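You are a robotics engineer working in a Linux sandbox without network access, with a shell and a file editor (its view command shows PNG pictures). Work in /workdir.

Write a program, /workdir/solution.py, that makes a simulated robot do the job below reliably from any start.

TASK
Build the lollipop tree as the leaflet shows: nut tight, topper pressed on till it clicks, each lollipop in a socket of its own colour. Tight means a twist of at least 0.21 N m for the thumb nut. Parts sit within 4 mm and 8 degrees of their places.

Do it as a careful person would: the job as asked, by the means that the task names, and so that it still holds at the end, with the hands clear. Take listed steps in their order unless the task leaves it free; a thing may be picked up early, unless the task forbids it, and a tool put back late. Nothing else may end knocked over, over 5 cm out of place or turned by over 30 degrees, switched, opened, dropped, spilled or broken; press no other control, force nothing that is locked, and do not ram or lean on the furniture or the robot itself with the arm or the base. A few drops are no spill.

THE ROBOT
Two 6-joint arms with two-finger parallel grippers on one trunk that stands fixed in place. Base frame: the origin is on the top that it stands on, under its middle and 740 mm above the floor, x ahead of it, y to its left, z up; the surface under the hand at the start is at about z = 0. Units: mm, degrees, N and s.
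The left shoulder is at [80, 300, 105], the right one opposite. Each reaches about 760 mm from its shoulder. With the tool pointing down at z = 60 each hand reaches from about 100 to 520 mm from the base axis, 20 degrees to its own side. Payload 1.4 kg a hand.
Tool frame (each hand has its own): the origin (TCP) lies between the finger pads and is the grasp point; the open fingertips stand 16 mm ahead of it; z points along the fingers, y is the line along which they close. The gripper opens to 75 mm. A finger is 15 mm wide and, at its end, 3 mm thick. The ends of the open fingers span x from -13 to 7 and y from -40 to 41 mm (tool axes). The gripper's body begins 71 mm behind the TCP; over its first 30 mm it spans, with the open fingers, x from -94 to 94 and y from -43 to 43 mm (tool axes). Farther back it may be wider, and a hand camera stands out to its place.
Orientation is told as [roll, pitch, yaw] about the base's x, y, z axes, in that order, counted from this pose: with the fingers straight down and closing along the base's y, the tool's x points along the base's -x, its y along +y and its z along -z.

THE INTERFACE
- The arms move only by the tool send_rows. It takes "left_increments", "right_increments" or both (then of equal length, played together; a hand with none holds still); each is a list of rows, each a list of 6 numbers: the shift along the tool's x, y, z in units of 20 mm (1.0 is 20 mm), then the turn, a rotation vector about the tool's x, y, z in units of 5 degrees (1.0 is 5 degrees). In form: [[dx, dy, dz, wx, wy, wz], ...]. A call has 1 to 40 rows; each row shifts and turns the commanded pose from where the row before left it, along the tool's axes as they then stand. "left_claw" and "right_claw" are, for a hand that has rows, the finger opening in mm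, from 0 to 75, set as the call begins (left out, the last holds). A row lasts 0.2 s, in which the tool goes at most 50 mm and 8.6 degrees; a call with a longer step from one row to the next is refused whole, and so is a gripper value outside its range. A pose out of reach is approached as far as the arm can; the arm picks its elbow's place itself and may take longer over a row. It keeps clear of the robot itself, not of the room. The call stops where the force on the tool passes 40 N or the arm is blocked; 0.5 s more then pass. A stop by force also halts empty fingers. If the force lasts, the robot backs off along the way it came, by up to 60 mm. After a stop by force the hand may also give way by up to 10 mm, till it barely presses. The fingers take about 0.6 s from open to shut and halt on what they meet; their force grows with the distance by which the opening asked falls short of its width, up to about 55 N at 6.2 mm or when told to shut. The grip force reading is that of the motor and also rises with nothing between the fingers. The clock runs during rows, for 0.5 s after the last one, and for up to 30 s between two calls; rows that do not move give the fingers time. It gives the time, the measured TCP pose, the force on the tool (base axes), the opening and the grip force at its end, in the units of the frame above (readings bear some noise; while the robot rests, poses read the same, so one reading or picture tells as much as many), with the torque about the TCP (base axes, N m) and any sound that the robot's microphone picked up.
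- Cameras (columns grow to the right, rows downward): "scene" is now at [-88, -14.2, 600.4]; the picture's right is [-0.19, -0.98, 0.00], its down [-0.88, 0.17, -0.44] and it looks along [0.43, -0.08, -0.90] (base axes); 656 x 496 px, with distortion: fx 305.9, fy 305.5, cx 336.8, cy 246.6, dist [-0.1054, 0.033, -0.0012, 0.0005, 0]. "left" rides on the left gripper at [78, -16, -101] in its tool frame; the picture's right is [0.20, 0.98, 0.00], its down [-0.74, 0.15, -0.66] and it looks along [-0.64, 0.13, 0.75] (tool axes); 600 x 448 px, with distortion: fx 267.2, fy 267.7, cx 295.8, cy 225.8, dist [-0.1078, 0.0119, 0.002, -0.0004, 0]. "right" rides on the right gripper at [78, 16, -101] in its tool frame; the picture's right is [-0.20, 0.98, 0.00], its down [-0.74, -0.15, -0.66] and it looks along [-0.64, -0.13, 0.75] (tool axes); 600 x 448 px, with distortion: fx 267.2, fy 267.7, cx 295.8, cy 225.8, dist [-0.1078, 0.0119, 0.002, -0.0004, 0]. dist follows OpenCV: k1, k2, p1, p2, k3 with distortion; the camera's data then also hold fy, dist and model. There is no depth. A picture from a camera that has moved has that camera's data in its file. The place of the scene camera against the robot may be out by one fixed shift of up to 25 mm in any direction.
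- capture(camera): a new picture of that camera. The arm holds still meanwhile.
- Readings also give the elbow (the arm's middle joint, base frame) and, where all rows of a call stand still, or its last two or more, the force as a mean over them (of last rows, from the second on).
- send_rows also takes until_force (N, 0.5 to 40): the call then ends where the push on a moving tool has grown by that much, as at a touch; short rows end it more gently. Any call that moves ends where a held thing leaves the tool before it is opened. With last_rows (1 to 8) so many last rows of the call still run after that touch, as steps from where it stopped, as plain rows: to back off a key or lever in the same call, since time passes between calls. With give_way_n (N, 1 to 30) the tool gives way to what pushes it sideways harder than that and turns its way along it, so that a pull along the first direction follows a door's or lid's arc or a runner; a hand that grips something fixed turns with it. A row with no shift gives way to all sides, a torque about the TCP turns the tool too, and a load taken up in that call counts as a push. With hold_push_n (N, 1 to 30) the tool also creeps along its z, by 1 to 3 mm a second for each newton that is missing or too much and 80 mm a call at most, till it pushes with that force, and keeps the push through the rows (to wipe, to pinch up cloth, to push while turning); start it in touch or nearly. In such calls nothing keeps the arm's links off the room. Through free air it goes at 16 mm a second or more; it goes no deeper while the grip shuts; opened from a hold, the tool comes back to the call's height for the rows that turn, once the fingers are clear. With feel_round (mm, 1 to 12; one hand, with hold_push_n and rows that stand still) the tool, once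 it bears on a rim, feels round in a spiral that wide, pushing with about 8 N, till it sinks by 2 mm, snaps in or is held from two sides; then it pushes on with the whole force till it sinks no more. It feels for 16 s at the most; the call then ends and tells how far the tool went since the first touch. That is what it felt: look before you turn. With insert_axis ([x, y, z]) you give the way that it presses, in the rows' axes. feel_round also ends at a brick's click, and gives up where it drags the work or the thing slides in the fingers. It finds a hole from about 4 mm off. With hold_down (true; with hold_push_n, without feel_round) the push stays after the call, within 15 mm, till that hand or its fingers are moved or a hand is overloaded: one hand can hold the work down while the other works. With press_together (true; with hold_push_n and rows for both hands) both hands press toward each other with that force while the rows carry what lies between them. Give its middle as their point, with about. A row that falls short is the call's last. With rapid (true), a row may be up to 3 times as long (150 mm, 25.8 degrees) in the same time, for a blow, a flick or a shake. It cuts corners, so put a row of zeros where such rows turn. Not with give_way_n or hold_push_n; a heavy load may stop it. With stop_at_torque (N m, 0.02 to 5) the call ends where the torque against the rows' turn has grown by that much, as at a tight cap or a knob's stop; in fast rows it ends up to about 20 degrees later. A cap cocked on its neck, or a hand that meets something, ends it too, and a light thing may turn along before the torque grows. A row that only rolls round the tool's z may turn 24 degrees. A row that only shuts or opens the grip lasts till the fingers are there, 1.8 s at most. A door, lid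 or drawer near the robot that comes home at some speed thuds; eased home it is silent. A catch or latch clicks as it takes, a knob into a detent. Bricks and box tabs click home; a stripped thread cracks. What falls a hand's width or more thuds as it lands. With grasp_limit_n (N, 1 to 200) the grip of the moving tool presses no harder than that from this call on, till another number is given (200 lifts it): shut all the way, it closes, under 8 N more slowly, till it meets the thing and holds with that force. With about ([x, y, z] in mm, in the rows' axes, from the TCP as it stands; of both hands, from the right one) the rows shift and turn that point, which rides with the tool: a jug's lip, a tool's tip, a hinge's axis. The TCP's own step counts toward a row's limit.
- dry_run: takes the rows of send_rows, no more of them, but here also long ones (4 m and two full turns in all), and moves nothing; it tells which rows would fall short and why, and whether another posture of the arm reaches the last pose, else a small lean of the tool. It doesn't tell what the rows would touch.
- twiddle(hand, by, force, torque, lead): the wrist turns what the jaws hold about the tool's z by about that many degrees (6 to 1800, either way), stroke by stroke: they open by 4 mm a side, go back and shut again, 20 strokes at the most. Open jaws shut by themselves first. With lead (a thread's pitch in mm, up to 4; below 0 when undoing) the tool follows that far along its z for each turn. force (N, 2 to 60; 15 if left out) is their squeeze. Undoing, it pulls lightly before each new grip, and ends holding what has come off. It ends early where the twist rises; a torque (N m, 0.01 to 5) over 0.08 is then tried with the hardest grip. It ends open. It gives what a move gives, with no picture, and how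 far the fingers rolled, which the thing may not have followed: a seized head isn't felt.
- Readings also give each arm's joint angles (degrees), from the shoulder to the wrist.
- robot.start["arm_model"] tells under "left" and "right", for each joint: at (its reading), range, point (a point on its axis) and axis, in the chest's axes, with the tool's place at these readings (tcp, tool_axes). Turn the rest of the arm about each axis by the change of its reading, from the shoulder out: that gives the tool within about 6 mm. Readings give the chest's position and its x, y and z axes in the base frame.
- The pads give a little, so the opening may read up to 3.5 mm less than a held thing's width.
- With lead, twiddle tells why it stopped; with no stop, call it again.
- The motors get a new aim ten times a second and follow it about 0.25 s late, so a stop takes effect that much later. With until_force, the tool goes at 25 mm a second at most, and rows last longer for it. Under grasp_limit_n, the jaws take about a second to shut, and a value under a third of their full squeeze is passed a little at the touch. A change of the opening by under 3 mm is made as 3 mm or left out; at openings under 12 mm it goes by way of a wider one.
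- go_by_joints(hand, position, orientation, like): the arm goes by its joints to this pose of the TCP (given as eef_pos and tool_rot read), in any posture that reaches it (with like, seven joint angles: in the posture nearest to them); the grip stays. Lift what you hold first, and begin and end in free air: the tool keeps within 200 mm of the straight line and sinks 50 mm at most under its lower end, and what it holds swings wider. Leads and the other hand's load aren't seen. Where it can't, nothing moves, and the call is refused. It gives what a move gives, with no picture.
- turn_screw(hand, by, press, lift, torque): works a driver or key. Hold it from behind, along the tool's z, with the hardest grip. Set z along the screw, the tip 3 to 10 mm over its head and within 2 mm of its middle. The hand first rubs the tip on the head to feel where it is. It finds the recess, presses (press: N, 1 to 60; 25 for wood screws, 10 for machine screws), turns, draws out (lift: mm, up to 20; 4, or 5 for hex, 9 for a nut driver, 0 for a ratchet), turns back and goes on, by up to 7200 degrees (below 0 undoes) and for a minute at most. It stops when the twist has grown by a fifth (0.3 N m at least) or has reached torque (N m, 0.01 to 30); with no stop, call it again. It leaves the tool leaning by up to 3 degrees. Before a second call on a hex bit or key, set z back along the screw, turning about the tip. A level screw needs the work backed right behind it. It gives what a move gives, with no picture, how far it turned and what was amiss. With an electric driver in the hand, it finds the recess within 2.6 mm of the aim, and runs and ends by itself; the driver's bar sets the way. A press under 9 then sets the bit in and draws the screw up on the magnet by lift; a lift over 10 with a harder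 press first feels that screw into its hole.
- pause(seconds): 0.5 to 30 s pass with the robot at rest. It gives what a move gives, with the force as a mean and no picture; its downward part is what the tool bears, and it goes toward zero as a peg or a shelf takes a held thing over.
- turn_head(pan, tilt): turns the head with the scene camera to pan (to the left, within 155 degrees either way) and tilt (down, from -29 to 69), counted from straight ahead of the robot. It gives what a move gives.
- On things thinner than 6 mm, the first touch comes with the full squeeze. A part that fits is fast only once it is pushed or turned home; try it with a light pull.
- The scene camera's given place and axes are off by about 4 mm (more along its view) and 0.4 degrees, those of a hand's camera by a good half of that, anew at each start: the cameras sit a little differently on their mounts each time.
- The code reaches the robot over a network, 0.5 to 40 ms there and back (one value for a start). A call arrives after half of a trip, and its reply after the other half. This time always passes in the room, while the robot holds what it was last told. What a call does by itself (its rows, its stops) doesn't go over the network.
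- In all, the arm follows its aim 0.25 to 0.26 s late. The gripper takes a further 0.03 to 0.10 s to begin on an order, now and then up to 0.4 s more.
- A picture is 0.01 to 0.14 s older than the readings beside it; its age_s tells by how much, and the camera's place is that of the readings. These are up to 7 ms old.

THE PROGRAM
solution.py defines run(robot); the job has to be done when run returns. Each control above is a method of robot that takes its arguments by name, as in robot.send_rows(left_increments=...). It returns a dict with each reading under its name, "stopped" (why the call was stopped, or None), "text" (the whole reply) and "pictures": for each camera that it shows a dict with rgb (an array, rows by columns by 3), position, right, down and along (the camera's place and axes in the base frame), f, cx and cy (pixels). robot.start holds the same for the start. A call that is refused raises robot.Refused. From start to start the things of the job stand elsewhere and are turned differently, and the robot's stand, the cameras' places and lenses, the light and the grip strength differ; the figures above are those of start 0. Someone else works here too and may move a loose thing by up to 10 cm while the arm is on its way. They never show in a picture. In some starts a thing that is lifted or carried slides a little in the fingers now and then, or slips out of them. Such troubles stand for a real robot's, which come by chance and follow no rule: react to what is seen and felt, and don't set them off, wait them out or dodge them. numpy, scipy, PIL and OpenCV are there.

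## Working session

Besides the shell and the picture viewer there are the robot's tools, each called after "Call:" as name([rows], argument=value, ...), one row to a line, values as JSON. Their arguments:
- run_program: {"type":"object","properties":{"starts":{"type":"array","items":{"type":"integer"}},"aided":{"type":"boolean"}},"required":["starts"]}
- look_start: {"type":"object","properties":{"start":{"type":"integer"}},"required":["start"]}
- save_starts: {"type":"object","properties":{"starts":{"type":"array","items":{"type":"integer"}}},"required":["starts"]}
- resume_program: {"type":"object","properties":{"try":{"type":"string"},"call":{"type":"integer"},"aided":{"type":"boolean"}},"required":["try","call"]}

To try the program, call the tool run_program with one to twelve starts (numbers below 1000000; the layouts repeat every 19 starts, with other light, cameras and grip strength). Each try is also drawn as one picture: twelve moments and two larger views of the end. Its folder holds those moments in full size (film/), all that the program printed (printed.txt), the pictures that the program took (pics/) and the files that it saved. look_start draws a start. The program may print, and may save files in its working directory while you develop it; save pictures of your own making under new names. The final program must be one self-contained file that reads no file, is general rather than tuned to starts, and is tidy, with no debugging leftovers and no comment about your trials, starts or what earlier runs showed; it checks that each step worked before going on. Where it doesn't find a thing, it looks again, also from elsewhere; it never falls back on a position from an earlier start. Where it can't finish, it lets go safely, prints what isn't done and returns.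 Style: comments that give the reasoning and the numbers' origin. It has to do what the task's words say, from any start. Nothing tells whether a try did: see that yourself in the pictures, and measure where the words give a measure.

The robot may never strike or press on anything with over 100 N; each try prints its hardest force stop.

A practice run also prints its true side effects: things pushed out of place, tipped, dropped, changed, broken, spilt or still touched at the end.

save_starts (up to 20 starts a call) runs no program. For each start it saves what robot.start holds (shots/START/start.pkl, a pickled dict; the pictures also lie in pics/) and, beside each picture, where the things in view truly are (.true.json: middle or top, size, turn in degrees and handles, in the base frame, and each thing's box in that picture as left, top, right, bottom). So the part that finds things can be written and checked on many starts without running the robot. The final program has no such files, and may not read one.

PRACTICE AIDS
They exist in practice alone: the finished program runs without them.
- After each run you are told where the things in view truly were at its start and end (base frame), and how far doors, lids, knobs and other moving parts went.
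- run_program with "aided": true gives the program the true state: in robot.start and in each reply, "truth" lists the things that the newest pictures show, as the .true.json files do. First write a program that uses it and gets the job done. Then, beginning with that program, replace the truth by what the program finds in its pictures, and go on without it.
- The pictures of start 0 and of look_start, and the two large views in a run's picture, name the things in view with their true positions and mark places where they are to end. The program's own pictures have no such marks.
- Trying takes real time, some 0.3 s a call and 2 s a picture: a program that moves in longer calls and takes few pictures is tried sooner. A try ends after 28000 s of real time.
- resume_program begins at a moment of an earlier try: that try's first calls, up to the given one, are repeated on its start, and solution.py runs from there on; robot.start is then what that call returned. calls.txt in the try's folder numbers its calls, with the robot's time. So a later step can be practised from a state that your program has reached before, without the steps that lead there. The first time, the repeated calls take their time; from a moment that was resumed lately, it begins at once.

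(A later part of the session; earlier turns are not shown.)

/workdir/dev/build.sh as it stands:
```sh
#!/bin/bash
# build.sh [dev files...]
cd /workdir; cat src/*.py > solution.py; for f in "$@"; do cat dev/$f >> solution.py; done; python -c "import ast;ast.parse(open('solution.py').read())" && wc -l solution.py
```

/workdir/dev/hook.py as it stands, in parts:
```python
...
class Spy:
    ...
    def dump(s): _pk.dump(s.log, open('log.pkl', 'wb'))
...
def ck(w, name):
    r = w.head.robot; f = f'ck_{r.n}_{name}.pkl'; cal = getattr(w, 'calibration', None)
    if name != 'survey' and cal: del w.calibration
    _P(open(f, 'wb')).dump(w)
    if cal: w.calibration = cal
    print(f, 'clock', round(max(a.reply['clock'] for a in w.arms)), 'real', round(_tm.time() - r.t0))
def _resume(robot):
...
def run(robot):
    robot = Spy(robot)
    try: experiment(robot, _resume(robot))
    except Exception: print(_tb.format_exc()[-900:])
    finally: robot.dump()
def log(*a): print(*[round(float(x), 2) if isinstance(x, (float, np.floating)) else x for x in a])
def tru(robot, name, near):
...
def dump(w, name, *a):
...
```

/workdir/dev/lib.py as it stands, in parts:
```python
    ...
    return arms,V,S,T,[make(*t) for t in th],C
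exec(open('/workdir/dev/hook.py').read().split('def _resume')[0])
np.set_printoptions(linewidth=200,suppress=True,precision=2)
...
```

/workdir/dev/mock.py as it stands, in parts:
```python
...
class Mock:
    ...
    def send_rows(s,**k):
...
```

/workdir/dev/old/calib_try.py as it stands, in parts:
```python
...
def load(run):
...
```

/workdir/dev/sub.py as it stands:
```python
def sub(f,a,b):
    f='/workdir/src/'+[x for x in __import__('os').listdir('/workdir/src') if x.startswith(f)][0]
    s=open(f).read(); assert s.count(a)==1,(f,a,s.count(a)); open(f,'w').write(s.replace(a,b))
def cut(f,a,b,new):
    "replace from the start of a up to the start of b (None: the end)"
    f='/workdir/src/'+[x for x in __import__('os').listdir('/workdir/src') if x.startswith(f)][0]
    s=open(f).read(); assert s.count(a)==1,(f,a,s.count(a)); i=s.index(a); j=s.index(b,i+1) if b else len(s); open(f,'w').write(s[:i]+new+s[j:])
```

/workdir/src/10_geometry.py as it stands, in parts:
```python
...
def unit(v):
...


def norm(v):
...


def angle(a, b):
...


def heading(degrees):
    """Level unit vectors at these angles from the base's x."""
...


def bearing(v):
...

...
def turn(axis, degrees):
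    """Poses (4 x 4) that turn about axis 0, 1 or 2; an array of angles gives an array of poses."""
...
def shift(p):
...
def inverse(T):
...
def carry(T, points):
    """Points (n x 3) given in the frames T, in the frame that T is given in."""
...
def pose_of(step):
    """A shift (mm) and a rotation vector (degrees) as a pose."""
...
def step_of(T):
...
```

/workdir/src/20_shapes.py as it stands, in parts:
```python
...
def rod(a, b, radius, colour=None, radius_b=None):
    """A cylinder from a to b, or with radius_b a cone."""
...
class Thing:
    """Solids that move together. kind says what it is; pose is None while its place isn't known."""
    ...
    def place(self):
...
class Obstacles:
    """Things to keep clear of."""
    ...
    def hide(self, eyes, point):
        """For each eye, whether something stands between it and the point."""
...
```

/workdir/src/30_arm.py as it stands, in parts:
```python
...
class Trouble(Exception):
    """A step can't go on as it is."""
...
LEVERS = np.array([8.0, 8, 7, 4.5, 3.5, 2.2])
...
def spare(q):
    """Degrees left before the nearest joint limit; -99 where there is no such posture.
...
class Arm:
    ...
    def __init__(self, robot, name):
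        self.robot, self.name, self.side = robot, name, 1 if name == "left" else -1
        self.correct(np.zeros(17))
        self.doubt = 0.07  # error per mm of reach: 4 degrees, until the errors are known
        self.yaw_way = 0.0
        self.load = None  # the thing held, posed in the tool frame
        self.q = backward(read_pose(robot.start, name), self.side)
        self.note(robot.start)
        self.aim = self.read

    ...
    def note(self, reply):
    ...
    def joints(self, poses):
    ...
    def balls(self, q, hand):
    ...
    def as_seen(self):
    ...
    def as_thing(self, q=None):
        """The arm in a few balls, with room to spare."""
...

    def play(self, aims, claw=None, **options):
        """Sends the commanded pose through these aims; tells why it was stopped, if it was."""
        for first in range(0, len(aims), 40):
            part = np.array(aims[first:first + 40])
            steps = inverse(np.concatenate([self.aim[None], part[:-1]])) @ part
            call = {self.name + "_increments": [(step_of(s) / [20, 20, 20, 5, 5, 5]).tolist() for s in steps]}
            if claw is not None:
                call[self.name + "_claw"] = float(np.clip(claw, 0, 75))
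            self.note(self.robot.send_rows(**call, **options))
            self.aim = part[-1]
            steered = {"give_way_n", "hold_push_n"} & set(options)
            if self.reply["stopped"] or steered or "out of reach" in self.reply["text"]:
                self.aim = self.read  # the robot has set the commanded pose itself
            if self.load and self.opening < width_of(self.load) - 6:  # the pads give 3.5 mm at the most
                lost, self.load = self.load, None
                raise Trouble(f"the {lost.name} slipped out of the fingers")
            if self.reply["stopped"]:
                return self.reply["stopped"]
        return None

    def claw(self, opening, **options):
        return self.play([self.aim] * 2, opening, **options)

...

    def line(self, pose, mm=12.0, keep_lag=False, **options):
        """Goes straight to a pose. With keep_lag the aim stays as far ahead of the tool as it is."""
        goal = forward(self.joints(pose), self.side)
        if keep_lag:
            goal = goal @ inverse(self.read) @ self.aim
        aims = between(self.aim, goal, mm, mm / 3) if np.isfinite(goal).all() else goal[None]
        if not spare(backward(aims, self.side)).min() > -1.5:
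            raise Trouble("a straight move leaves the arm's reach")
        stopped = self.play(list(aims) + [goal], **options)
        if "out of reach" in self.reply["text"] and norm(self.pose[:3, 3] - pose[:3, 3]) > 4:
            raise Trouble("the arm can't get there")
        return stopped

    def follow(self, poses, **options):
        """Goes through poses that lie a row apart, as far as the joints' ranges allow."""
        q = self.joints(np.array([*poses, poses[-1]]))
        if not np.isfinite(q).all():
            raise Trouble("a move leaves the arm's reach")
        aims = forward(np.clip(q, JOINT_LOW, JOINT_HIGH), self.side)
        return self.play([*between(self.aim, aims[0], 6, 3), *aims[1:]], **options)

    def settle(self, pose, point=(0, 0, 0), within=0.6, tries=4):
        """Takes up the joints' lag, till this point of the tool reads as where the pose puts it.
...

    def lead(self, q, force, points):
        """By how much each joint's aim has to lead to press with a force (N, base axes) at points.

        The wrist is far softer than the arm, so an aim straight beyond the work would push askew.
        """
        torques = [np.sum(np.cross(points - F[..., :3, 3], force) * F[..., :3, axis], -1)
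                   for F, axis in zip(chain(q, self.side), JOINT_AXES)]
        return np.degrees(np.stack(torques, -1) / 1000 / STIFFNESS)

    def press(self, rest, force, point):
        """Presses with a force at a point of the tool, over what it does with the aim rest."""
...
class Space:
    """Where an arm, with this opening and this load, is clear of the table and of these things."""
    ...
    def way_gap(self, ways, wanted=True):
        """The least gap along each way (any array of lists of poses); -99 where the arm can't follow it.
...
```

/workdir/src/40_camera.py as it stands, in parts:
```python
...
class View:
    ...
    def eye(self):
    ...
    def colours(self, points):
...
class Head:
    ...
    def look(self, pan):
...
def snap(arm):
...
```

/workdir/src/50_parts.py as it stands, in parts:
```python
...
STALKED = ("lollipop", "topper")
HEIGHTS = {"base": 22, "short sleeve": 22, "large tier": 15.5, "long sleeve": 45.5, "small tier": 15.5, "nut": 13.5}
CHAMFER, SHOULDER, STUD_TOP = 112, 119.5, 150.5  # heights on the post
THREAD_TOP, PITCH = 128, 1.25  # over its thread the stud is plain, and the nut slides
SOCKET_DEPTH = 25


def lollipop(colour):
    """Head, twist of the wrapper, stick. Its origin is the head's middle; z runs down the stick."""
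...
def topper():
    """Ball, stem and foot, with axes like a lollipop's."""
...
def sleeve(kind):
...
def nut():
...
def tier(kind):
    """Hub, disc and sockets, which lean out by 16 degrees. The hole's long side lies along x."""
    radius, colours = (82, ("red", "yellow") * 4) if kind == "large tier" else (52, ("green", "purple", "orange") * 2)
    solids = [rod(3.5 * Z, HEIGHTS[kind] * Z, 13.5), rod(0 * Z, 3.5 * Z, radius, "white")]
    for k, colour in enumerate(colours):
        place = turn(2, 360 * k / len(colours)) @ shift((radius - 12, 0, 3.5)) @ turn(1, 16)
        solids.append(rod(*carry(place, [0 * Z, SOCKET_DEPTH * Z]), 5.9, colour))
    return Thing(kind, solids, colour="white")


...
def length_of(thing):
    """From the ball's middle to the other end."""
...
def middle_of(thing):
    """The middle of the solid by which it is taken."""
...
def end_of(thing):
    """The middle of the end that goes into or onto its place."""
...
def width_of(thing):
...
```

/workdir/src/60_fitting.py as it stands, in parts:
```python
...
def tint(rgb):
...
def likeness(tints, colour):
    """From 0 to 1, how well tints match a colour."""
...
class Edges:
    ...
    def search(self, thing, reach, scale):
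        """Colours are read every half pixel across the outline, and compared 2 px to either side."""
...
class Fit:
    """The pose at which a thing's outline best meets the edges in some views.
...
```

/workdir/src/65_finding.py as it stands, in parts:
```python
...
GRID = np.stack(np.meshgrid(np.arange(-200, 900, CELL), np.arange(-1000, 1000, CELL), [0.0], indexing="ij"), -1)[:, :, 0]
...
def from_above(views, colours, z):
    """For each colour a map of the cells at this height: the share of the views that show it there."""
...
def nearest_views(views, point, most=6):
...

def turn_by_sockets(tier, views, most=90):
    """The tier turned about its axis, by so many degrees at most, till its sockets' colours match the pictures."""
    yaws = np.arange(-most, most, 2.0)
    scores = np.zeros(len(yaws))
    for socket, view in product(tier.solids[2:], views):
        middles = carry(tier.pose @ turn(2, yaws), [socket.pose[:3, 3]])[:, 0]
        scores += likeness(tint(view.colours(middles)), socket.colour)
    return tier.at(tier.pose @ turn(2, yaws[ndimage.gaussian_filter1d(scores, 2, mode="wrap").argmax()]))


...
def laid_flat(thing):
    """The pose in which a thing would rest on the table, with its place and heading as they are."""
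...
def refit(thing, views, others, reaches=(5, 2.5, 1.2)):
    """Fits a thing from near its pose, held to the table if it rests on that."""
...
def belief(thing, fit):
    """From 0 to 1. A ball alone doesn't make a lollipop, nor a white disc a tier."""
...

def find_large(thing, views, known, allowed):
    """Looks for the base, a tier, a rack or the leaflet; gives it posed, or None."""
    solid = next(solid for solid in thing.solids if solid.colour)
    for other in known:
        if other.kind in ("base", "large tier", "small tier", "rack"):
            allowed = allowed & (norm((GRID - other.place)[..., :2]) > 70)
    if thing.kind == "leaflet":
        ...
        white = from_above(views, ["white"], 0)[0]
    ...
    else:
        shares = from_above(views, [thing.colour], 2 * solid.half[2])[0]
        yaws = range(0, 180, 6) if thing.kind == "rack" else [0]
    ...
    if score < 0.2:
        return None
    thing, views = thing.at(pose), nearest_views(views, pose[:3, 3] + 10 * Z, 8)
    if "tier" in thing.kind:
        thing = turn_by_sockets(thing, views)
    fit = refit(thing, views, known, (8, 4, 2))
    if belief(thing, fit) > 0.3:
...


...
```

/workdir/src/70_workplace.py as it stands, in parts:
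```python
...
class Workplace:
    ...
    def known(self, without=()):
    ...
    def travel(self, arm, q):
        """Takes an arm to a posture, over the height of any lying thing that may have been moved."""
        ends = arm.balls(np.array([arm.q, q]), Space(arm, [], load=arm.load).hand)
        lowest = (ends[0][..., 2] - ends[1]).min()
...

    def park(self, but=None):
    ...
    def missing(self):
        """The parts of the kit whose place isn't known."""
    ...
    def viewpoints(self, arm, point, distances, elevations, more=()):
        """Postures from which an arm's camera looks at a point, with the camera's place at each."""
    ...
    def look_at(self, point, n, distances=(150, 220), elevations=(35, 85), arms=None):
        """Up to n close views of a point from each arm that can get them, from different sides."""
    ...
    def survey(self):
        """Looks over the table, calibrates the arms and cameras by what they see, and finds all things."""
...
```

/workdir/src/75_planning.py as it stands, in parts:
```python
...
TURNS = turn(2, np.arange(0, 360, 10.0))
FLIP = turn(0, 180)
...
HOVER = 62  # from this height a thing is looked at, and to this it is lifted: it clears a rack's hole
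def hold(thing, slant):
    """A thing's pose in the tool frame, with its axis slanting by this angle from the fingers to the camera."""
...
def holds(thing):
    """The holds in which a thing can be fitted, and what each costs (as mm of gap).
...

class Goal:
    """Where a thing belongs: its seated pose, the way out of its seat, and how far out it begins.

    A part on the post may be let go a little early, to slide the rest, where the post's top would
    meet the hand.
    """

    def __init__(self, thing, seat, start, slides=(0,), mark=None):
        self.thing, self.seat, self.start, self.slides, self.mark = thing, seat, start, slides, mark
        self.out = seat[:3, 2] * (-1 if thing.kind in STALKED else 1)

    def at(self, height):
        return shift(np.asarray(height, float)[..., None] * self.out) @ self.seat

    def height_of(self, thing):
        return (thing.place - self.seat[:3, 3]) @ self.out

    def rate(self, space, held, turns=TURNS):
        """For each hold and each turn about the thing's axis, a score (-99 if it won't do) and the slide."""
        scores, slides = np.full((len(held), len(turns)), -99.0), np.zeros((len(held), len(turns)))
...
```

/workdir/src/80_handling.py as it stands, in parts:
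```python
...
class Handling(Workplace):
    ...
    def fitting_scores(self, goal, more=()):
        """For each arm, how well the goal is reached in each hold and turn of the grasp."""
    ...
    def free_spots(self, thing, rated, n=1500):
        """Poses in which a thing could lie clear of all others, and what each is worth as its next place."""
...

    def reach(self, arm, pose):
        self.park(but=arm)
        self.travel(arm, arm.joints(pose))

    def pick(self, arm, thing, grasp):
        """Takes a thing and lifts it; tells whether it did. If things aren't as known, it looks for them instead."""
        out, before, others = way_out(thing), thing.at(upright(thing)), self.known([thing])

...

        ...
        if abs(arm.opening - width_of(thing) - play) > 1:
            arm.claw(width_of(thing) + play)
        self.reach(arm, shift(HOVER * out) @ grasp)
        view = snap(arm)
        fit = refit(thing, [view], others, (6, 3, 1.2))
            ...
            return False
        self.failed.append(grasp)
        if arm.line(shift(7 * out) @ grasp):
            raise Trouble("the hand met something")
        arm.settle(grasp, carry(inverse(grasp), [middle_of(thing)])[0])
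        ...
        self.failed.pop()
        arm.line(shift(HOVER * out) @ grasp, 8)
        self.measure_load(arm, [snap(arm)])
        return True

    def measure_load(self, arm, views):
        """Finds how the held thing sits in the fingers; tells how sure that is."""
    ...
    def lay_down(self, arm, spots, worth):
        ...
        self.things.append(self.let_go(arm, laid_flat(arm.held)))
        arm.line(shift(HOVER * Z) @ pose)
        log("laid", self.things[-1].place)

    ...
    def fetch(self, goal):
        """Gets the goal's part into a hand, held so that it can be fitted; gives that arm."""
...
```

Call:
resume_program(try="020_start1", call=360, aided=true)

```text
start 1: the program ran to its end; ended at 891 s after 122 calls; force stops 0; side effects: none; picture: runs/021_start1/film.png
truly, at the start (base frame, mm): short sleeve middle [444.0, -15.0, 11.0], turned 132.0 degrees; long sleeve middle [458.0, 39.0, 23.0], turned 174.0 degrees; large tier middle [302.0, 40.0, 15.0], turned -90.0 degrees; small tier middle [279.0, -363.0, 15.0], turned -2.0 degrees; red lollipop middle [222.0, 326.0, 9.0], turned 124.0 degrees; yellow lollipop middle [107.0, -451.0, 9.0], turned 173.0 degrees; red lollipop middle [450.0, -247.0, 9.0], turned -73.0 degrees; yellow lollipop middle [150.0, 66.0, 9.0], turned 105.0 degrees; red lollipop middle [451.0, -640.0, 9.0], turned -72.0 degrees; yellow lollipop middle [394.0, -340.0, 9.0], turned 62.0 degrees; red lollipop middle [319.0, 321.0, 9.0], turned 34.0 degrees; yellow lollipop middle [135.0, 175.0, 9.0], turned -46.0 degrees; green lollipop middle [296.0, -662.0, 9.0], turned -81.0 degrees; purple lollipop middle [453.0, 279.0, 9.0], turned 6.0 degrees; orange lollipop middle [144.0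, -558.0, 9.0], turned 52.0 degrees; green lollipop middle [475.0, 141.0, 9.0], turned -67.0 degrees
truly, at the end (base frame, mm): long sleeve middle [311.0, -175.0, 82.0], turned 141.0 degrees; large tier middle [310.0, -174.0, 59.0], turned -102.0 degrees; small tier middle [310.0, -175.0, 120.0], turned -101.0 degrees; red lollipop middle [450.0, -247.0, 9.0], turned -73.0 degrees; yellow lollipop middle [356.0, -246.0, 94.0], turned 111.0 degrees; red lollipop middle [292.0, -257.0, 94.0], turned 96.0 degrees; yellow lollipop middle [394.0, -340.0, 9.0], turned 62.0 degrees; red lollipop middle [393.0, -192.0, 94.0], turned -7.0 degrees; yellow lollipop middle [135.0, 175.0, 9.0], turned -46.0 degrees; green lollipop middle [296.0, -662.0, 9.0], turned -81.0 degrees; green lollipop middle [475.0, 141.0, 9.0], turned -67.0 degrees; purple lollipop middle [523.0, -528.0, 9.0], turned 89.0 degrees; orange lollipop middle [188.0, -236.0, 9.0], turned -14.0 degrees; thumb nut middle [310.0, -175.0, 128.0], turned -127.0 degrees; pink topper middle [310.0, -175.0, 178.0], turned -117.0 degrees; stand foot middle [310.0, -175.0, 76.0], turned -101.0 degrees
d 0.76 [-0.3  1.1  0.1] [ 0.2  2.3 -0.6] 25.6
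in [ 1.7 -0.8 -5.2 -1.2 -1.4  0.1] [-0.2  0.9]
 view 0.74 0.75 [-0.4 -0.7 -1.1]
 view 0.65 0.4 [ 0.4  1.4 -1.3]
left 0.66 [ 2.   1.7 -4.7  1.3 -1.3 -0. ] (array([ 357., -245.,   94.]), 112.0, 18)
ck_414_planted.pkl clock 783 real 158
seen red lollipop 0.93 [-0.6  1.1  0. ]
shut 25.6 50.7 [ 0.2  1.2 -0.7  0.2 -0.2 -0.2] [-1.   1.4 -0.6]
held 0.84 [ 0.9  0.7 -0.7] [ 0.2 -0.  -0.3] 25.6
bring red lollipop right 20.0 0.0 53.12
watch 23 0.7 [-105.1  197.7   59.6]
 view 0.83 0.89 [-0.9 -0.5 -1.4]
 view 0.94 0.95 [-0.3  0.4 -1.2]
held 0.67 [-1.7  0.2 -0. ] [ 0.3 -1.7 -0.5] 25.6
 off [1.3 2.5]
 view 0.82 0.75 [-0.6 -0.  -0.8]
 view 0.96 0.97 [-0.3  0.4 -1.2]
held 0.67 [ 0.6 -0.8 -0.3] [-0.2 -0.2  0.3] 25.6
 off [0.2 1. ]
 view 0.82 0.85 [-1.4  0.2 -2.1]
 view 0.96 0.97 [-0.2  0.4 -1.1]
held 0.67 [-0.5  0.3 -1. ] [ 0.  -0.2 -0. ] 25.6
 off [-0.2 -0.1]
lower 16 0 [-0.3 -0.1 -2.4 -0.1  0.2  0.2] [ 0.1 -1.4  0.5]
lower 0 0 [-0.5 -0.1 -4.1 -0.3  0.2  0.3] [-1.  -1.9  2.3]
lower 0 1.5 [-0.2  0.3 -3.4 -0.5  0.3  0.5] [-0.5  0.6  1.7]
 view 0.87 0.62 [-1.  -0.6 -1.9]
 view 0.96 0.97 [-0.2  0.3 -0.9]
held 0.7 [-0.1  1.   0.6] [-0.  -0.1  0.1] 25.6
in [ 0.3 -0.6 -3.1 -0.5  0.4  0.5] [ 0.9 -0. ]
 view 0.81 0.96 [-1.6 -0.8 -2.2]
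 view 0.94 0.95 [-0.1  0.4 -1.2]
left 0.71 [-3.2  2.2 -4.   1.8  2.5  0. ] (array([ 292., -257.,   94.]), 95.0, 18)
ck_450_planted.pkl clock 838 real 249
seen red lollipop 0.91 [ 1.  -0.1  0. ]
shut 25.6 50.6 [ 0.6 -0.5  0.7  0.1 -0.1 -0.1] [-0.3  0.  -0.1]
held 0.87 [-0.8 -0.1  0.7] [-0.1  0.2  0.3] 25.6
bring red lollipop left 20.0 0.0 71.23
watch 42 0.69 [-118.8 -107.7   20.2]
 view 0.94 0.93 [ 0.7  0.3 -0.5]
 view 0.82 0.76 [-0.9  0.9 -0.3]
held 0.69 [-1.1 -0.9  0.6] [-0.1 -0.4  0.3] 25.6
 off [1.1 2. ]
 view 1.0 0.9 [ 1.   0.4 -0.9]
 view 0.85 0.71 [-0.9  0.9 -0.3]
held 0.67 [-0.5 -0.3 -0.2] [-0.1 -0.2  0.2] 25.6
 off [ 0.1 -0.2]
lower 16 0 [-0.8 -2.  -0.6 -0.1  0.   0.2] [ 0.4 -0.8 -0.2]
lower 0 0 [ 0.7 -0.4 -5.   0.   0.6  0.8] [ 1.9 -1.2  2.4]
lower 0 1.5 [ 0.2 -0.3 -5.   0.3  0.6  0.8] [-0.1  0.5  0.7]
lower 0 4 [ 0.7 -0.1 -5.   0.4  0.5  0.9] [ 1.  -1.4  2.2]
 view 0.88 0.5 [ 1.3  0.1 -0.5]
 view 0.83 0.72 [-1.   1.  -0.3]
held 0.67 [0.6 0.1 0.2] [ 0.2  0.  -0.5] 25.6
in [ 0.7 -0.2 -4.3 -0.2  0.5  0.9] [1.4 0. ]
 view 0.97 0.71 [ 1.   0.3 -0.8]
 view 0.83 0.68 [-1.1  1.  -0.3]
left 0.71 [ 0.4 -2.5 -4.3 -2.1 -0.6  0. ] (array([ 393., -192.,   94.]), -7.0, 19)
ck_482_planted.pkl clock 891 real 343
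```

```bash
cd /workdir; head -c -1900 runs/021_start1/printed.txt
```

```text
10 None [ 0.  -0.5 -1. ] [-0.2  0.3  9.8] []
18 None [-0.7 -0.8 -1.7] [ 0.2  0.9 16. ] []
21 None [-1.  -0.4 -3.2] [-1.6  1.  18.7] ['heard: snap']
24 None [-1.3 -0.5 -5.2] [ 0.6  0.4 20.3] []
30 None [-1.9 -1.1 -8. ] [ 0.5  2.2 26.2] []
36 None [-2.  -1.2 -8.5] [-1.   0.8 29.5] []
0 None [ 0.4  0.3 -1.4] [-0.3  1.1  0.7] []
-6 None [ 0.8  0.1 -1. ] [-1.3 -0.9 -5.7] []
0 None [ 0.6  0.1 -1.4] [-0.5 -0.1 -0.4] []
tier 0.69 [-0.2 -0.3  0.4  0.   0.1  0.2]
tier 0.61 [-0.4 -0.3  0.4  0.2 -0.   0.4]
[{'name': 'pink topper', 'centre': [310.0, -175.0, 178.0], 'size': [40.0, 40.0, 72.0], 'yaw': -117.0, 'tilt': 0, 'foot_top_z': [142.0, 214.0]}]
ease [4417.3 3372.  5297.3 6744.  6731.8 6707.  6725.  5369. ]
ease [4417.3 3372.  5316.2 6731.8 6707.  6725.  5369. ]
ease [4417.3 3372.  5327.1 6707.  6725.  5369. ]
ease [4465.3 3372.  5327.1 6744.  5466. ]
ease [4465.3 3372.  5327.1 5466. ]
ease [4465.3 3372.  5327.1]
ease [4465.3 3372. ]
ease [3372.]
order 1.05
ck_381_goals.pkl clock 726 real 63
seen yellow lollipop 0.96 [ 0.  -0.3  0.1]
shut 25.6 51.3 [ 0.7  0.3  1.1 -0.   0.1  0. ] [ 0.9 -0.6  0. ]
held 0.85 [ 1.8  0.3 -2.9] [-0.  -0.2  0.1] 25.6
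bring yellow lollipop right 20.0 0.0 70.7
watch 36 0.67 [ 14.3 164.4 157. ]
 view 0.88 0.93 [-0.7 -0.2 -1.2]
 view 0.72 0.44 [ 0.4  0.3 -0.3]
held 0.8 [-2.7 -0.1  2.3] [ 0.  -0.8 -0.1] 25.6
 off [ 4.7 -1.5]
 view 0.84 0.92 [-0.7 -0.3 -1.4]
 view 0.69 0.44 [ 0.2  1.  -0.9]
held 0.76 [-0.4  0.   0.7] [ 0.   0.4 -0. ] 25.6
 off [0.2 0. ]
lower 16 0 [ 0.6 -0.  -7.5 -0.5  1.3 -0.1] [-1.8 -0.3  2.1]
lower 16 1.5 [ 0.9  0.2 -2.  -0.5  0.4  0.3] [-0.4  0.6  0.4]
lower 0 0 [ 1.  -0.5 -4.9 -0.5  0.7 -0.2] [-0.3 -0.6  1.7]
lower 0 1.5 [ 1.1 -0.5 -4.9 -0.6  0.8 -0.1] [-0.5 -1.3  2.2]
lower 0 4 [ 1.5  0.4 -5.  -0.6  0.9  0.1] [-1.5  0.6  1.5]
 view 0.86 0.47 [-0.2 -1.2 -1.6]
 view 0.67 0.38 [ 0.2  1.3 -1.2]
held 0.76 [-0.3  1.1  0.1] [ 0.2  2.3 -0.6] 25.6
in [ 1.7 -0.8 -5.2 -1.2 -1.4  0.1] [-0.2  0.9]
 view 0.74 0.75 [-0.4 -0.7 -1.1]
 view 0.65 0.4 [ 0.4  1.4 -1.3]
left 0.66 [ 2.   1.7 -4.7  1.3 -1.3 -0. ] (array([ 357., -245.,   94.]), 112.0, 18)
ck_414_planted.pkl clock 783 real 158
seen red lollipop 0.93 [-0.6  1.1  0. ]
shut 25.6 50.7 [ 0.2  1.2 -0.7  0.2 -0.2 -0.2] [-1.   1.4 -0.6]
held 0.84 [ 0.9  0.7 -0.7] [ 0.2 -0.  -0.3] 25.6
bring red lollipop right 20.0 0.0 53.12
watch 23 0.7 [-105.1  197.7   59.6]
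 view 0.83 0.89 [-0.9 -0.5 -1.4]
 view 0.94 0.95 [-0.3  0.4 -1.2]
held 0.67 [-1.7  0.2 -0. 
```

```bash
cd /workdir; python - <<'E'
import pickle
L=pickle.load(open('runs/021_start1/log.pkl','rb'))
print([ (k,v) for k,v in L[3][2].items() if k not in ('text','truth') and not k.startswith(('left','right'))])
E
python - <<'E'
exec(open('/workdir/dev/sub.py').read())
sub('50','''SOCKET_DEPTH = 25
''','''TOPPER_DEPTH = 8.5  # how far it goes onto the stud
SOCKET_LENGTH, SOCKET_DEPTH = 25, 21
''')
sub('50','[0 * Z, SOCKET_DEPTH * Z]','[0 * Z, SOCKET_LENGTH * Z]')
cut('75','class Goal:','    def at(self','''class Goal:
    """Where a thing belongs: its pose on a part of the tree, and from what height over that it begins.

    A part on the post may be let go a little early, to slide the rest, where the post's top would
    meet the hand. mark is the solid on the same part by which a stalk's end is lined up.
    """

    def __init__(self, thing, parent, pose, start, slides=(0,), mark=None):
        self.thing, self.parent, self.pose, self.start, self.slides, self.mark = thing, parent, pose, start, slides, mark

    @property
    def seat(self):
        return self.parent.pose @ self.pose

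    @property
    def out(self):
        return self.seat[:3, 2] * (-1 if self.thing.kind in STALKED else 1)

''')
sub('65','''def find_large(thing, views, known, allowed):
    """Looks for the base, a tier, a rack or the leaflet; gives it posed, or None."""''','''def find_large(thing, views, known, allowed):
    """Looks for the base, a tier, a rack or the leaflet; gives it posed, or None.

    A thing that has a pose is sought at that height, and turned about as it was.
    """
    was = np.eye(4) if thing.pose is None else shift(-thing.place * [1, 1, 0]) @ thing.pose''')
sub('65','from_above(views, [thing.colour], 2 * solid.half[2])[0]','from_above(views, [thing.colour], was[2, 3] + 2 * solid.half[2])[0]')
sub('65','''    thing, views = thing.at(pose), nearest_views(views, pose[:3, 3] + 10 * Z, 8)
    if "tier" in thing.kind:
        thing = turn_by_sockets(thing, views)
''','''    most, thing = 90 if thing.pose is None else 44, thing.at(pose @ was)
    views = nearest_views(views, thing.place + 10 * Z, 8)
    if "tier" in thing.kind:
        thing = turn_by_sockets(thing, views, most)
''')
sub('65','def turn_by_sockets(tier, views, most=90):','def turn_by_sockets(tier, views, most):')
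sub('30','''        self.load = None  # the thing held, posed in the tool frame
''','''        self.load = None  # the thing held, posed in the tool frame
        self.way_back = None  # while the hand is in a tight place: the pose and opening with which it came in
''')
sub('30','''            self.note(self.robot.send_rows(**call, **options))
''','''            try:
                self.note(self.robot.send_rows(**call))
            except self.robot.Refused as refusal:
                raise Trouble(f"a move was refused: {refusal}")
''')
sub('30','def play(self, aims, claw=None, **options):','def play(self, aims, claw=None):')
sub('30','''            steered = {"give_way_n", "hold_push_n"} & set(options)
            if self.reply["stopped"] or steered or''','''            if self.reply["stopped"] or''')
sub('30','''    def claw(self, opening, **options):
        return self.play([self.aim] * 2, opening, **options)''','''    def claw(self, opening):
        return self.play([self.aim] * 2, opening)''')
sub('30','keep_lag=False, **options):','keep_lag=False):')
sub('30','self.play(list(aims) + [goal], **options)','self.play([*aims, goal])')
sub('30','def follow(self, poses, **options):','def follow(self, poses):')
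sub('30','*aims[1:]], **options)','*aims[1:]])')
sub('30','''    def lead(self''','''    def back_out(self):
        """Takes the hand straight back out of a tight place, opening it first if it holds nothing."""
        if self.way_back:
            (pose, opening), self.way_back = self.way_back, None
            if not self.load and self.opening < opening - 2:
                self.line(self.pose)  # it stops pressing, so that it doesn't jump as the fingers open
                self.claw(opening)
            self.line(pose, 8 if self.load else 12)

    def lead(self''')
# handling
sub('80','''    def reach(self, arm, pose):
        self.park(but=arm)
        self.travel(arm, arm.joints(pose))
''','''    def reach(self, arm, pose):
        """Takes a hand to the pose from which it goes straight into a tight place, and comes back to."""
        arm.back_out()
        self.park(but=arm)
        self.travel(arm, arm.joints(pose))
        arm.way_back = pose, width_of(arm.load) + 10 if arm.load else arm.opening
''')
sub('80','''            arm.claw(width_of(thing) + play)
            arm.line(shift(HOVER * out) @ grasp)
            self.search''','''            arm.back_out()
            self.search''')
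sub('80','''        arm.line(shift(HOVER * out) @ grasp, 8)
''','''        arm.back_out()
''')
sub('80','''        self.failed.append(grasp)
''','''        self.failed.append(grasp)
        arm.way_back = shift(HOVER * out) @ grasp, arm.opening
''')
sub('80','''        arm.line(shift(HOVER * Z) @ pose)
''','''        arm.back_out()
''')
sub('70','''        ends = arm.balls(''','''        arm.way_back = None
        ends = arm.balls(''')
sub('80','''        arm.back_out()
        self.park(but=arm)''','''        self.park(but=arm)''')
E
cat > src/85_building.py <<'E'


# ----------------------------------------------------------------------------------------------
# Looking at the tree
# ----------------------------------------------------------------------------------------------

class Watching(Handling):
    """The workplace, with the means to measure the tree and what is held over it."""

    @property
    def tiers(self):
        return [thing for thing in self.tree if "tier" in thing.kind]

    def hands(self):
        """The arms and their loads, as things that hide others."""
        return [arm.as_seen() for arm in self.arms] + [arm.held for arm in self.arms if arm.load]

    def move_tree(self, motion):
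        for thing in self.tree:
            thing.pose = motion @ thing.pose

    def measure_post(self):
        """Finds the post's place and turn from straight above, where its chamfer shows grey on red."""
        thing = self.tree[0]
        views = self.look_at(thing.place + CHAMFER * Z, 2, (120, 160), (82, 90))
        if not views:
            raise Trouble("no arm can look down the post")
        yaws, scores = np.arange(0, 180, 3.0), 0
        spots = [(a * x, b * y, CHAMFER + 1) for x, y in ((6.5, 0), (6.5, 3), (0, 7), (3, 7)) for a in (-1, 1) for b in (-1, 1)]
        for view in views:
            red = likeness(tint(view.colours(carry(shift(thing.place) @ turn(2, yaws), spots))), "red")
            scores = scores + red[:, 8:].sum(1) - red[:, :8].sum(1)
        rough = shift(thing.place) @ turn(2, yaws[ndimage.gaussian_filter1d(scores, 3, mode="wrap").argmax()])
        fits = [Fit(Thing("chamfer", thing.solids[3:], rough), [view], (2, 2, 0.1, 0.1, 0.1, 10), (2.5, 1.2, 0.8)) for view in views]
        steps = [step_of(inverse(rough) @ fit.pose) for fit in fits if fit.quality > 0.5]
        if not steps:
            raise Trouble("the post's turn can't be made out")
        self.move_tree(rough @ pose_of(np.median(steps, 0) * [1, 1, 0, 0, 0, 1]) @ inverse(thing.pose))
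        log("post", thing.place, bearing(thing.pose[:3, 0]), np.array(steps)[:, 5])

    def measure_tree(self):
        """Finds anew how the tree stands: its base is loose, and the tiers have some play on the post."""
        guide = (self.tiers or self.tree)[0]
        views = self.look_at(guide.place + 45 * Z, 2, (180, 250), (40, 70))
        fit = refit(guide, views, self.known([guide]))
        found = guide.at(fit.pose)
        if belief(guide, fit) < 0.4:
            self.park()
            views.append(self.head.look(bearing(guide.place)))
            found = find_large(guide, views, self.known(self.tree), norm((GRID - guide.place)[..., :2]) < 130)
        if not found:
            raise Trouble("the tree isn't in sight")
        log("tree", belief(guide, fit), step_of(inverse(guide.pose) @ found.pose))
        self.move_tree(laid_flat(found) @ inverse(laid_flat(guide)))
        for thing in self.tiers:
            fit = Fit(thing, views, (2, 2, 1, 0.5, 0.5, 3), (4, 2, 1.2), self.known([thing]))
            log("tier", belief(thing, fit), step_of(inverse(thing.pose) @ fit.pose))
            if belief(thing, fit) > 0.3:
                thing.pose = fit.pose
        if not self.tiers:
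            self.measure_post()

    def watch(self, arm, goal):
        """Puts the free hand's camera where it sees the held stalk from the side; gives that arm, or None."""
        other, end = self.arms[arm is self.arms[0]], end_of(arm.held)
        seated = arm.as_thing(arm.joints(goal.seat @ inverse(arm.load.pose)))
        q, eyes = self.viewpoints(other, end, (130, 280), (5, 70), [seated, arm.held])
        blocking = Obstacles(self.things + self.tree + [arm.as_seen()])
        shown = sum(~blocking.hide(eyes, end + goal.out * up) * worth for up, worth in ((-6, 0.4), (12, 0.4), (32, 0.2)))
        # The holding hand's own camera can't tell how the stalk swings about the line of the grip.
        scores = shown * np.abs(unit(eyes - end) @ arm.pose[:3, 1]) * np.sqrt(150 / norm(eyes - end))
        for k in np.argsort(-scores)[:3]:
            try:
                if scores[k] > 0.15:
                    self.travel(other, q[k])
                    log("watch", len(q), scores[k], eyes[k] - end)
                    return other
            except Trouble:
                continue
        log("watch", len(q), "none")
        return None

    def views_of(self, goal, arms):
        """New views by these arms (None: the head), each shifted till the goal's mark is where it shows it.

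        What is measured in them is then free of the cameras' own errors, which reach a millimetre or two.
        """
        views = [snap(arm) if arm else self.head.look(bearing(goal.parent.place)) for arm in arms]
        tier, mark, beliefs = goal.parent, Thing("mark", [goal.mark], goal.parent.pose), []
        others = [thing for thing in self.tree if thing is not tier] + self.hands()
        for view in views:
            whole = Fit(tier, [view], (2, 2, 1, 0.3, 0.3, 1), (4, 2), others)
            close = Fit(mark.at(whole.pose), [view], (1, 1, 1, 0.1, 0.1, 0.1), (2, 1), others + [tier])
            off, ray = middle_of(mark.at(close.pose)) - middle_of(mark), unit(middle_of(mark) - view.eye)
            beliefs.append(max(belief(tier, whole), belief(mark, close) - 0.3))
            log(" view", belief(tier, whole), close.quality, off - ray * (off @ ray))
            if beliefs[-1] > 0.25:
                view.pose = shift(ray * (off @ ray) - off) @ view.pose
        if max(beliefs) < 0.25:
            raise Trouble("the tree isn't where it was")
        return views

    def sits(self, goal, views):
        """Whether the views show a part in its seat; None if they don't show the seat."""
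        thing = goal.thing.at(goal.seat)
        if thing.kind in STALKED:  # its ball can't stay there unless the stalk is home
            thing = Thing("ball", thing.solids[:1], thing.pose)
        others = [other for other in self.tree if other.name != goal.thing.name or norm(other.place - thing.place) > 10]
        fit = Fit(thing, views, (3, 3, 3, 1, 1, 3), (5, 2.5, 1.2), others + self.hands())
        log("sits", goal.thing.name, fit.count.sum(), belief(thing, fit), step_of(inverse(goal.seat) @ fit.pose))
        if fit.count.sum() < 20:
            return None
        return belief(thing, fit) > 0.3 and abs(goal.height_of(thing.at(fit.pose))) < 4


# ----------------------------------------------------------------------------------------------
# Building the tree
# ----------------------------------------------------------------------------------------------

TIGHT = 0.36  # N m beyond the free nut's drag: well over the 0.21 asked, and half of what turns the base


class Builder(Watching):
    """The leaflet's steps."""

    def bring(self, arm, goal):
        """Holds the part over its place, turned about its axis as suits the hold; gives the slide."""
        turns = TURNS[::18] if "tier" in goal.thing.kind else TURNS
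        space = Space(arm, self.known(), width_of(goal.thing) + 10)
        scores, slides = (a[0] for a in goal.rate(space, arm.load.pose[None], turns))
        if scores.max() < 0:
            raise Trouble(f"the {goal.thing.name} sits badly in the fingers")
        # Good turns to either side leave room to twist; chance makes a second try differ from the first.
        best = (scores + 0.1 * ndimage.gaussian_filter1d(np.maximum(scores, 0), 2, mode="wrap")
                + self.rng.uniform(0, 0.5, len(turns))).argmax()
        goal.pose = goal.pose @ turns[best]
        log("bring", goal.thing.name, arm.name, scores[best], slides[best], angle(arm.load.axis, Z))
        self.reach(arm, goal.at(goal.start + 8) @ inverse(arm.load.pose))
        return slides[best]

    def line_up(self, arm, goal):
        """Puts the held part's end just over its place; tells whether the hold, as now known, allows that."""
        space = Space(arm, self.known(), width_of(goal.thing) + 6)
        if goal.rate(space, arm.load.pose[None], TURNS[:1])[0].max() < 0:
            return False
        arm.settle(goal.at(goal.start) @ inverse(arm.load.pose), end_of(arm.load), 0.4)
        arm.way_back = goal.at(goal.start + 8) @ inverse(arm.load.pose), width_of(goal.thing) + 10
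        return True

    def lower(self, arm, goal, height, twist):
        """Lowers the held part to this height over its seat, and tells whether it got there.

        Where it catches, the arm's softness leaves it bearing with a few newtons. It is then twisted
        and circled: turning takes away the friction that keeps it from centring.
        """
        phase = np.linspace(0, 360, 17)
        for radius in (0, 1.5, 4):
            aside = shift(radius * heading(phase) * np.minimum(1, np.minimum(phase, 360 - phase) / 60)[:, None])
            poses = goal.at(height) @ aside @ turn(2, twist * np.sin(np.radians(phase))) @ inverse(arm.load.pose)
            if arm.follow(poses) if radius else arm.line(poses[0], 5):
                return False
            log("lower", height, radius, step_of(inverse(goal.at(height)) @ arm.held.pose), arm.force)
            if goal.height_of(arm.held) < height + 3.5:
                return True
        return False

    def leave(self, arm, goal):
        """Lets the part go in its seat and lifts the hand off it."""
        arm.load = None
        self.tree.append(goal.thing.at(goal.seat))
        arm.back_out()

    def slip_on(self, goal):
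        """Puts a sleeve, a tier or the nut onto the post."""
        arm = self.fetch(goal)
        twist = 6 if "tier" in goal.thing.kind else 20  # a tier has only the play of its hole on the post
        for _ in range(3):
            slide = self.bring(arm, goal)
            views = [snap(arm), self.head.look(bearing(goal.parent.place))]
            self.measure_load(arm, views[:1])
            guide = (self.tiers or self.tree)[0]
            fit = refit(guide, views, self.known([guide]) + self.hands(), (4, 2))
            log("guide", fit.count.sum(), belief(guide, fit), (fit.pose - guide.pose)[:3, 3])
            if fit.count.sum() > 30 and (belief(guide, fit) < 0.2 or norm((fit.pose - guide.pose)[:2, 3]) > 5):
                raise Trouble("the tree isn't where it was")
            # It goes 7 mm past each edge that it can catch on: the stud's tip, then the post's chamfer.
            heights = sorted({max(slide, z - goal.seat[2, 3]) for z in (STUD_TOP - 7, CHAMFER - 7, 0)}, reverse=True)
            if self.line_up(arm, goal) and all(self.lower(arm, goal, height, twist) for height in heights):
                self.leave(arm, goal)
                return [snap(arm)]
            arm.back_out()
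        raise Trouble(f"the {goal.thing.name} doesn't go onto the post")

    def plant(self, goal):
        """Puts a lollipop into its socket, or the topper onto the stud."""
        arm = self.fetch(goal)
        for _ in range(3):
            self.bring(arm, goal)
            watchers = arm, self.watch(arm, goal)

            def miss():
                """How far the stalk is off its place's middle, at the height of its end or of the mouth."""
                if self.measure_load(arm, self.views_of(goal, watchers)) < 0.3:
                    return np.inf
                off = norm(carry(inverse(goal.seat), [end_of(arm.held)])[0, :2])
                log(" off", carry(inverse(goal.seat), [end_of(arm.held)])[0, :2], goal.height_of(arm.held))
                dump(self, "over", arm, goal, watchers)
                return off

            ready = miss() < 30 and self.line_up(arm, goal)
            for _ in range(2):
                if not ready or miss() < 0.8:
                    break
                ready = self.line_up(arm, goal)
            stages = [(goal.start - 12, 0), (-1, 0)] if goal.thing.kind == "lollipop" else [(0, 15)]
            # A stick beside its socket would be 8 mm off.
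            if ready and all(self.lower(arm, goal, *stage) for stage in stages) and miss() < 4 and goal.height_of(arm.held) < 7:
                self.leave(arm, goal)
                return self.views_of(goal, watchers)
            arm.back_out()
        raise Trouble(f"the {goal.thing.name} doesn't go into its place")

    def screw_plan(self, goal):
        """The arm, the nut's pose in its hand, and the first and last turn of the longest clear stroke."""
        plans, held = [], holds(goal.thing)[0]
        ways = goal.at([0, 8, goal.start]) @ (TURNS @ inverse(held)[:, None])[:, :, None]
        for arm in self.arms:
            gaps = Space(arm, self.known([self.tree[-1]]), width_of(goal.thing) + 10).way_gap(ways)
            q = arm.joints(ways[:, :, 0])
            for k, first in product(range(len(held)), range(len(TURNS))):
                n = 0
                while n < 17 and gaps[k, first - n] > 4 and np.abs(q[k, first - n] - q[k, first]).max() <= 15 * n:
                    n += 1
                plans.append((n, arm, held[k], 10.0 * first, 10.0 * (first - n + 1)))
        n, *plan = max(plans, key=lambda plan: plan[0])
        log("screw", n, plan[0].name, angle(plan[1][:3, 2], Z))
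        if n < 4:
            raise Trouble("no hand has room to turn the nut")
        return plan

    def tighten(self, arm, grip, first, last, drag):
        """One stroke in small steps, with the twist read at rest after each; tells whether the nut is tight.

        The twist grows by 0.025 N m a degree once the nut bears. Where it stays high without growing,
        the base or the fingers are slipping, and more turning would gain nothing.
        """
        a, twist, high = first, 0, 0
        while a > last and twist < TIGHT and high < 5:
            a = max(last, a - (10 if twist < 0.1 else 4))
            arm.follow([grip(a)] * 3)
            twist = arm.torque[2] - drag
            high = high + 1 if twist > 0.26 else 0
            log("  twist", a, twist, arm.opening)
        return twist >= TIGHT or high == 5

    def screw(self, goal):
        """Runs the nut down its thread, stroke by stroke, and tightens it."""
        thing = self.tree[-1]
        arm, held, first, last = self.screw_plan(goal)
        opening, drags = width_of(thing) + 10, [0.05]

        def grip(a):
            return goal.at(goal.height_of(thing)) @ turn(2, a) @ inverse(held)

        arm.claw(opening)
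        self.reach(arm, goal.at(goal.start) @ turn(2, first) @ inverse(held))
        arm.line(grip(first))
        for _ in range(int(3 * 360 * (THREAD_TOP - goal.seat[2, 3]) / PITCH / (first - last))):  # thrice what it takes
            arm.settle(grip(first), held[:3, 3], 0.8)
            fit = Fit(thing, [snap(arm)], (1, 1, 2, 0.2, 0.2, 1), (3, 2, 1))
            if fit.quality > 0.4:
                thing.pose = goal.at(goal.height_of(thing.at(fit.pose)))
            arm.claw(0)
            log("stroke", fit.quality, goal.height_of(thing), arm.opening, np.median(drags))
            if abs(arm.opening - width_of(thing)) > 4:
                raise Trouble("the fingers missed the nut")
            tight = False
            if goal.height_of(thing) > 2.5:
                arm.follow([grip(a) for a in np.linspace(first, last, int((first - last) / 7) + 2)] + [grip(last)] * 2)
                drags.append(arm.torque[2])
            else:
                tight = self.tighten(arm, grip, first, last, np.median(drags))
            arm.line(arm.pose)
            arm.claw(opening)
            here = first - (first + 20 - bearing((inverse(goal.seat) @ arm.pose @ held)[:3, 0])) % 360 + 20
            arm.follow([grip(a) for a in np.linspace(here, first, int(abs(first - here) / 7) + 2)])
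            if tight:
                arm.back_out()
                return
            thing.pose = goal.at(max(0, goal.height_of(thing) - PITCH * (first - last) / 360))
        raise Trouble("the nut doesn't come tight")

    def press_plan(self, thing):
        """The arm and the grasp on the topper's ball in which pressing it down bends the wrist least."""
        held = np.array([hold(thing, slant) for slant in range(-30, 51, 5)])
        grasps, plans = (thing.pose @ TURNS @ inverse(held)[:, None]).reshape(-1, 4, 4), []
        for arm in self.arms:
            space = Space(arm, self.known([thing]), width_of(thing) + self.PLAY)
            gaps, q = space.way_gap(shift([-8 * Z, 0 * Z, 40 * Z]) @ grasps[:, None]), arm.joints(grasps)
            lead = arm.lead(q, -30 * Z, thing.place)
            costs = np.where((gaps > 4) & (spare(q + lead) > 0), norm(lead * LEVERS), np.inf)
            plans.append((costs.min(), arm, grasps[costs.argmin()]))
        cost, arm, grasp = min(plans, key=lambda plan: plan[0])
        if np.isinf(cost):
            raise Trouble("no hand can press on the topper")
        return arm, grasp

    def press_topper(self):
        """Takes the topper from above and presses it down, harder by steps, till it clicks."""
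        thing = self.tree[-1]
        arm, grasp = self.press_plan(thing)
        middle = carry(inverse(grasp), [thing.place])[0]
        arm.claw(width_of(thing) + self.PLAY)
        self.reach(arm, shift(40 * Z) @ grasp)
        arm.line(grasp)
        arm.settle(grasp, middle)
        arm.claw(0)
        if abs(arm.opening - width_of(thing)) > 4:
            raise Trouble("the fingers missed the topper")
        rest, height, fast = arm.aim, arm.pose[2, 3], False
        for force in range(9, 37, 3):  # push fits take up to 30 N, and the robot stops at 40
            stopped = arm.press(rest, -force * Z, middle)
            log("press", force, stopped, arm.force, arm.pose[2, 3] - height, arm.reply.get("heard"))
            if stopped:
                raise Trouble("the arm gave up pressing the topper")
            if fast:  # this step more has seated it fully
                break
            fast = "heard" in arm.reply["text"]
        if not fast:  # it may have clicked before; if so, a light pull won't lift it
            arm.press(rest, 3 * Z, middle)
            fast = arm.pose[2, 3] < height + 2
        arm.press(rest, 0 * Z, middle)
        arm.back_out()
        if not fast:
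            raise Trouble("the topper didn't click")

    def socket_goals(self, tier):
        """The goals of a tier's lollipops, in an order in which none is walled in by the others."""
        goals, order = [], []
        for socket in tier.solids[2:]:
            thing = lollipop(socket.colour)
            pose = socket.pose @ shift(Z * (SOCKET_LENGTH / 2 - SOCKET_DEPTH + length_of(thing))) @ FLIP
            goals.append(Goal(thing, tier, pose, SOCKET_DEPTH + 4, mark=socket))
        while goals:  # the one that is easiest to reach with all the others in place comes last
            ease = [np.maximum(self.fitting_scores(goal, [g.thing.at(g.seat) for g in goals if g is not goal]), 0).sum()
                    for goal in goals]
            order.insert(0, goals.pop(np.argmax(ease)))
        return order
E
cat > src/90_job.py <<'E'


# ----------------------------------------------------------------------------------------------
# The job
# ----------------------------------------------------------------------------------------------

class Job(Builder):
    """The steps in the leaflet's order, each checked, and tried again where it failed."""

    TRIES = 5

    def free_hands(self):
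        """Backs both hands out and lays down what they hold."""
        for arm in self.arms:
            arm.back_out()
        for arm in self.arms:
            if arm.load:
                self.lay_down(arm, *self.free_spots(arm.held, None))

    def recover(self):
        """Gets back to empty hands, and to knowing where the tree and the loose parts are."""
        near = min((arm.pose[:3, 3] for arm in self.arms), key=lambda place: place[2]) * [1, 1, 0]
        self.free_hands()
        self.measure_tree()
        if self.missing():
            self.search(near)

    def attempt(self, step, *arguments):
        failed = False
        for _ in range(self.TRIES):
            try:
                if failed:
                    self.recover()
                return step(*arguments)
            except Trouble as trouble:
                print(f"Trying again: {trouble}.")
                log("TROUBLE", trouble, _tb.format_exc()[-400:])
                failed, last = True, trouble
        raise last

    def confirm(self, goal, views):
        """Whether a part sits in its seat; where these views don't show that, it looks from elsewhere."""
        return self.sits(goal, views) or self.sits(goal, self.look_at(goal.seat[:3, 3], 2, (170, 240), (20, 60)))

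    def fit(self, goal):
        """Gets a part into its seat, and sees that it is there."""
        views = (self.plant if goal.thing.kind in STALKED else self.slip_on)(goal)
        # The short sleeve is red on red and can't be seen; the height of the tier on it tells.
        if goal.thing.kind != "short sleeve" and self.confirm(goal, views) is False:
            self.tree.pop()
            raise Trouble(f"the {goal.thing.name} isn't in its seat")
        ck(self, goal.thing.kind.replace(" ", ""))

    def build(self):
        self.survey()
        if self.missing():
            self.search()
        ck(self, "survey")
        self.attempt(self.measure_post)
        foot, z = self.tree[0], HEIGHTS["base"]
        for thing in sleeve("short sleeve"), tier("large tier"), sleeve("long sleeve"), tier("small tier"):
            self.attempt(self.fit, Goal(thing, foot, shift(z * Z), STUD_TOP + 5 - z, (0, 12, 25, 40)))
            z += HEIGHTS[thing.kind]
        self.attempt(self.fit, Goal(nut(), foot, shift(THREAD_TOP * Z), STUD_TOP + 4 - THREAD_TOP, (0, 12)))
        self.attempt(self.screw, Goal(nut(), foot, shift(z * Z), STUD_TOP + 8 - z))
        self.attempt(self.measure_tree)
        ck(self, "tight")
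        upper, thing = self.tiers[1], topper()
        pose = shift(Z * (STUD_TOP - TOPPER_DEPTH + length_of(thing) - z + HEIGHTS[upper.kind])) @ FLIP
        mark = rod(Z * HEIGHTS[upper.kind], Z * (HEIGHTS[upper.kind] + HEIGHTS["nut"]), 15.9, "brass")
        self.attempt(self.fit, Goal(thing, upper, pose, TOPPER_DEPTH + 4, mark=mark))
        self.attempt(self.press_topper)
        self.attempt(self.measure_tree)
        ck(self, "pressed")
        for thing in self.tiers:
            for goal in self.socket_goals(thing):
                self.attempt(self.fit, goal)
        self.park()
E
python - <<'E'
s=open('/workdir/dev/hook.py').read()
s=s.replace("def log(*a): print(*[round(float(x), 2) if isinstance(x, (float, np.floating)) else x for x in a])",
"_R = []\ndef log(*a): print(_R[0].n if _R else '', *[round(float(x), 2) if isinstance(x, (float, np.floating)) else x for x in a], file=open('log.txt', 'a'))")
s=s.replace("    robot = Spy(robot)\n","    robot = Spy(robot); _R.append(robot)\n")
s=s.replace("    print(f, 'clock'","    log(f, 'clock'")
s=s.replace("f = f'ck_{r.n}_{name}.pkl'; cal","w.dev = None; f = f'ck_{r.n}_{name}.pkl'; cal")
s=s.replace("    if name != 'survey' and cal: del w.calibration\n","    if cal: del w.calibration\n").replace("    if cal: w.calibration = cal\n","")
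open('/workdir/dev/hook.py','w').write(s)
E
cat > dev/full.py <<'E'
def experiment(robot, w):
    w = Job(robot); w.build(); print('built', round(_tm.time() - robot.t0), 'cpu', round(_tm.process_time()))
E
rm -f dev/resume.txt; dev/build.sh hook.py full.py; df -h /workdir | tail -1; du -sh runs
```

```text
[('stopped', None), ('clock', 691.8), ('chest position', [0.1, 0.2, 104.7]), ('chest axes', [[1.0, 0.0, 0.0002], [0.0, 1.0, -0.0001], [-0.0002, 0.0001, 1.0]]), ('head pan, tilt', [-0.1, 54.9]), ('heard', 'snap'), ('pictures', {})]
2386 solution.py
/dev/vda        252G  2.9G   79G   4% /
968M	runs
```

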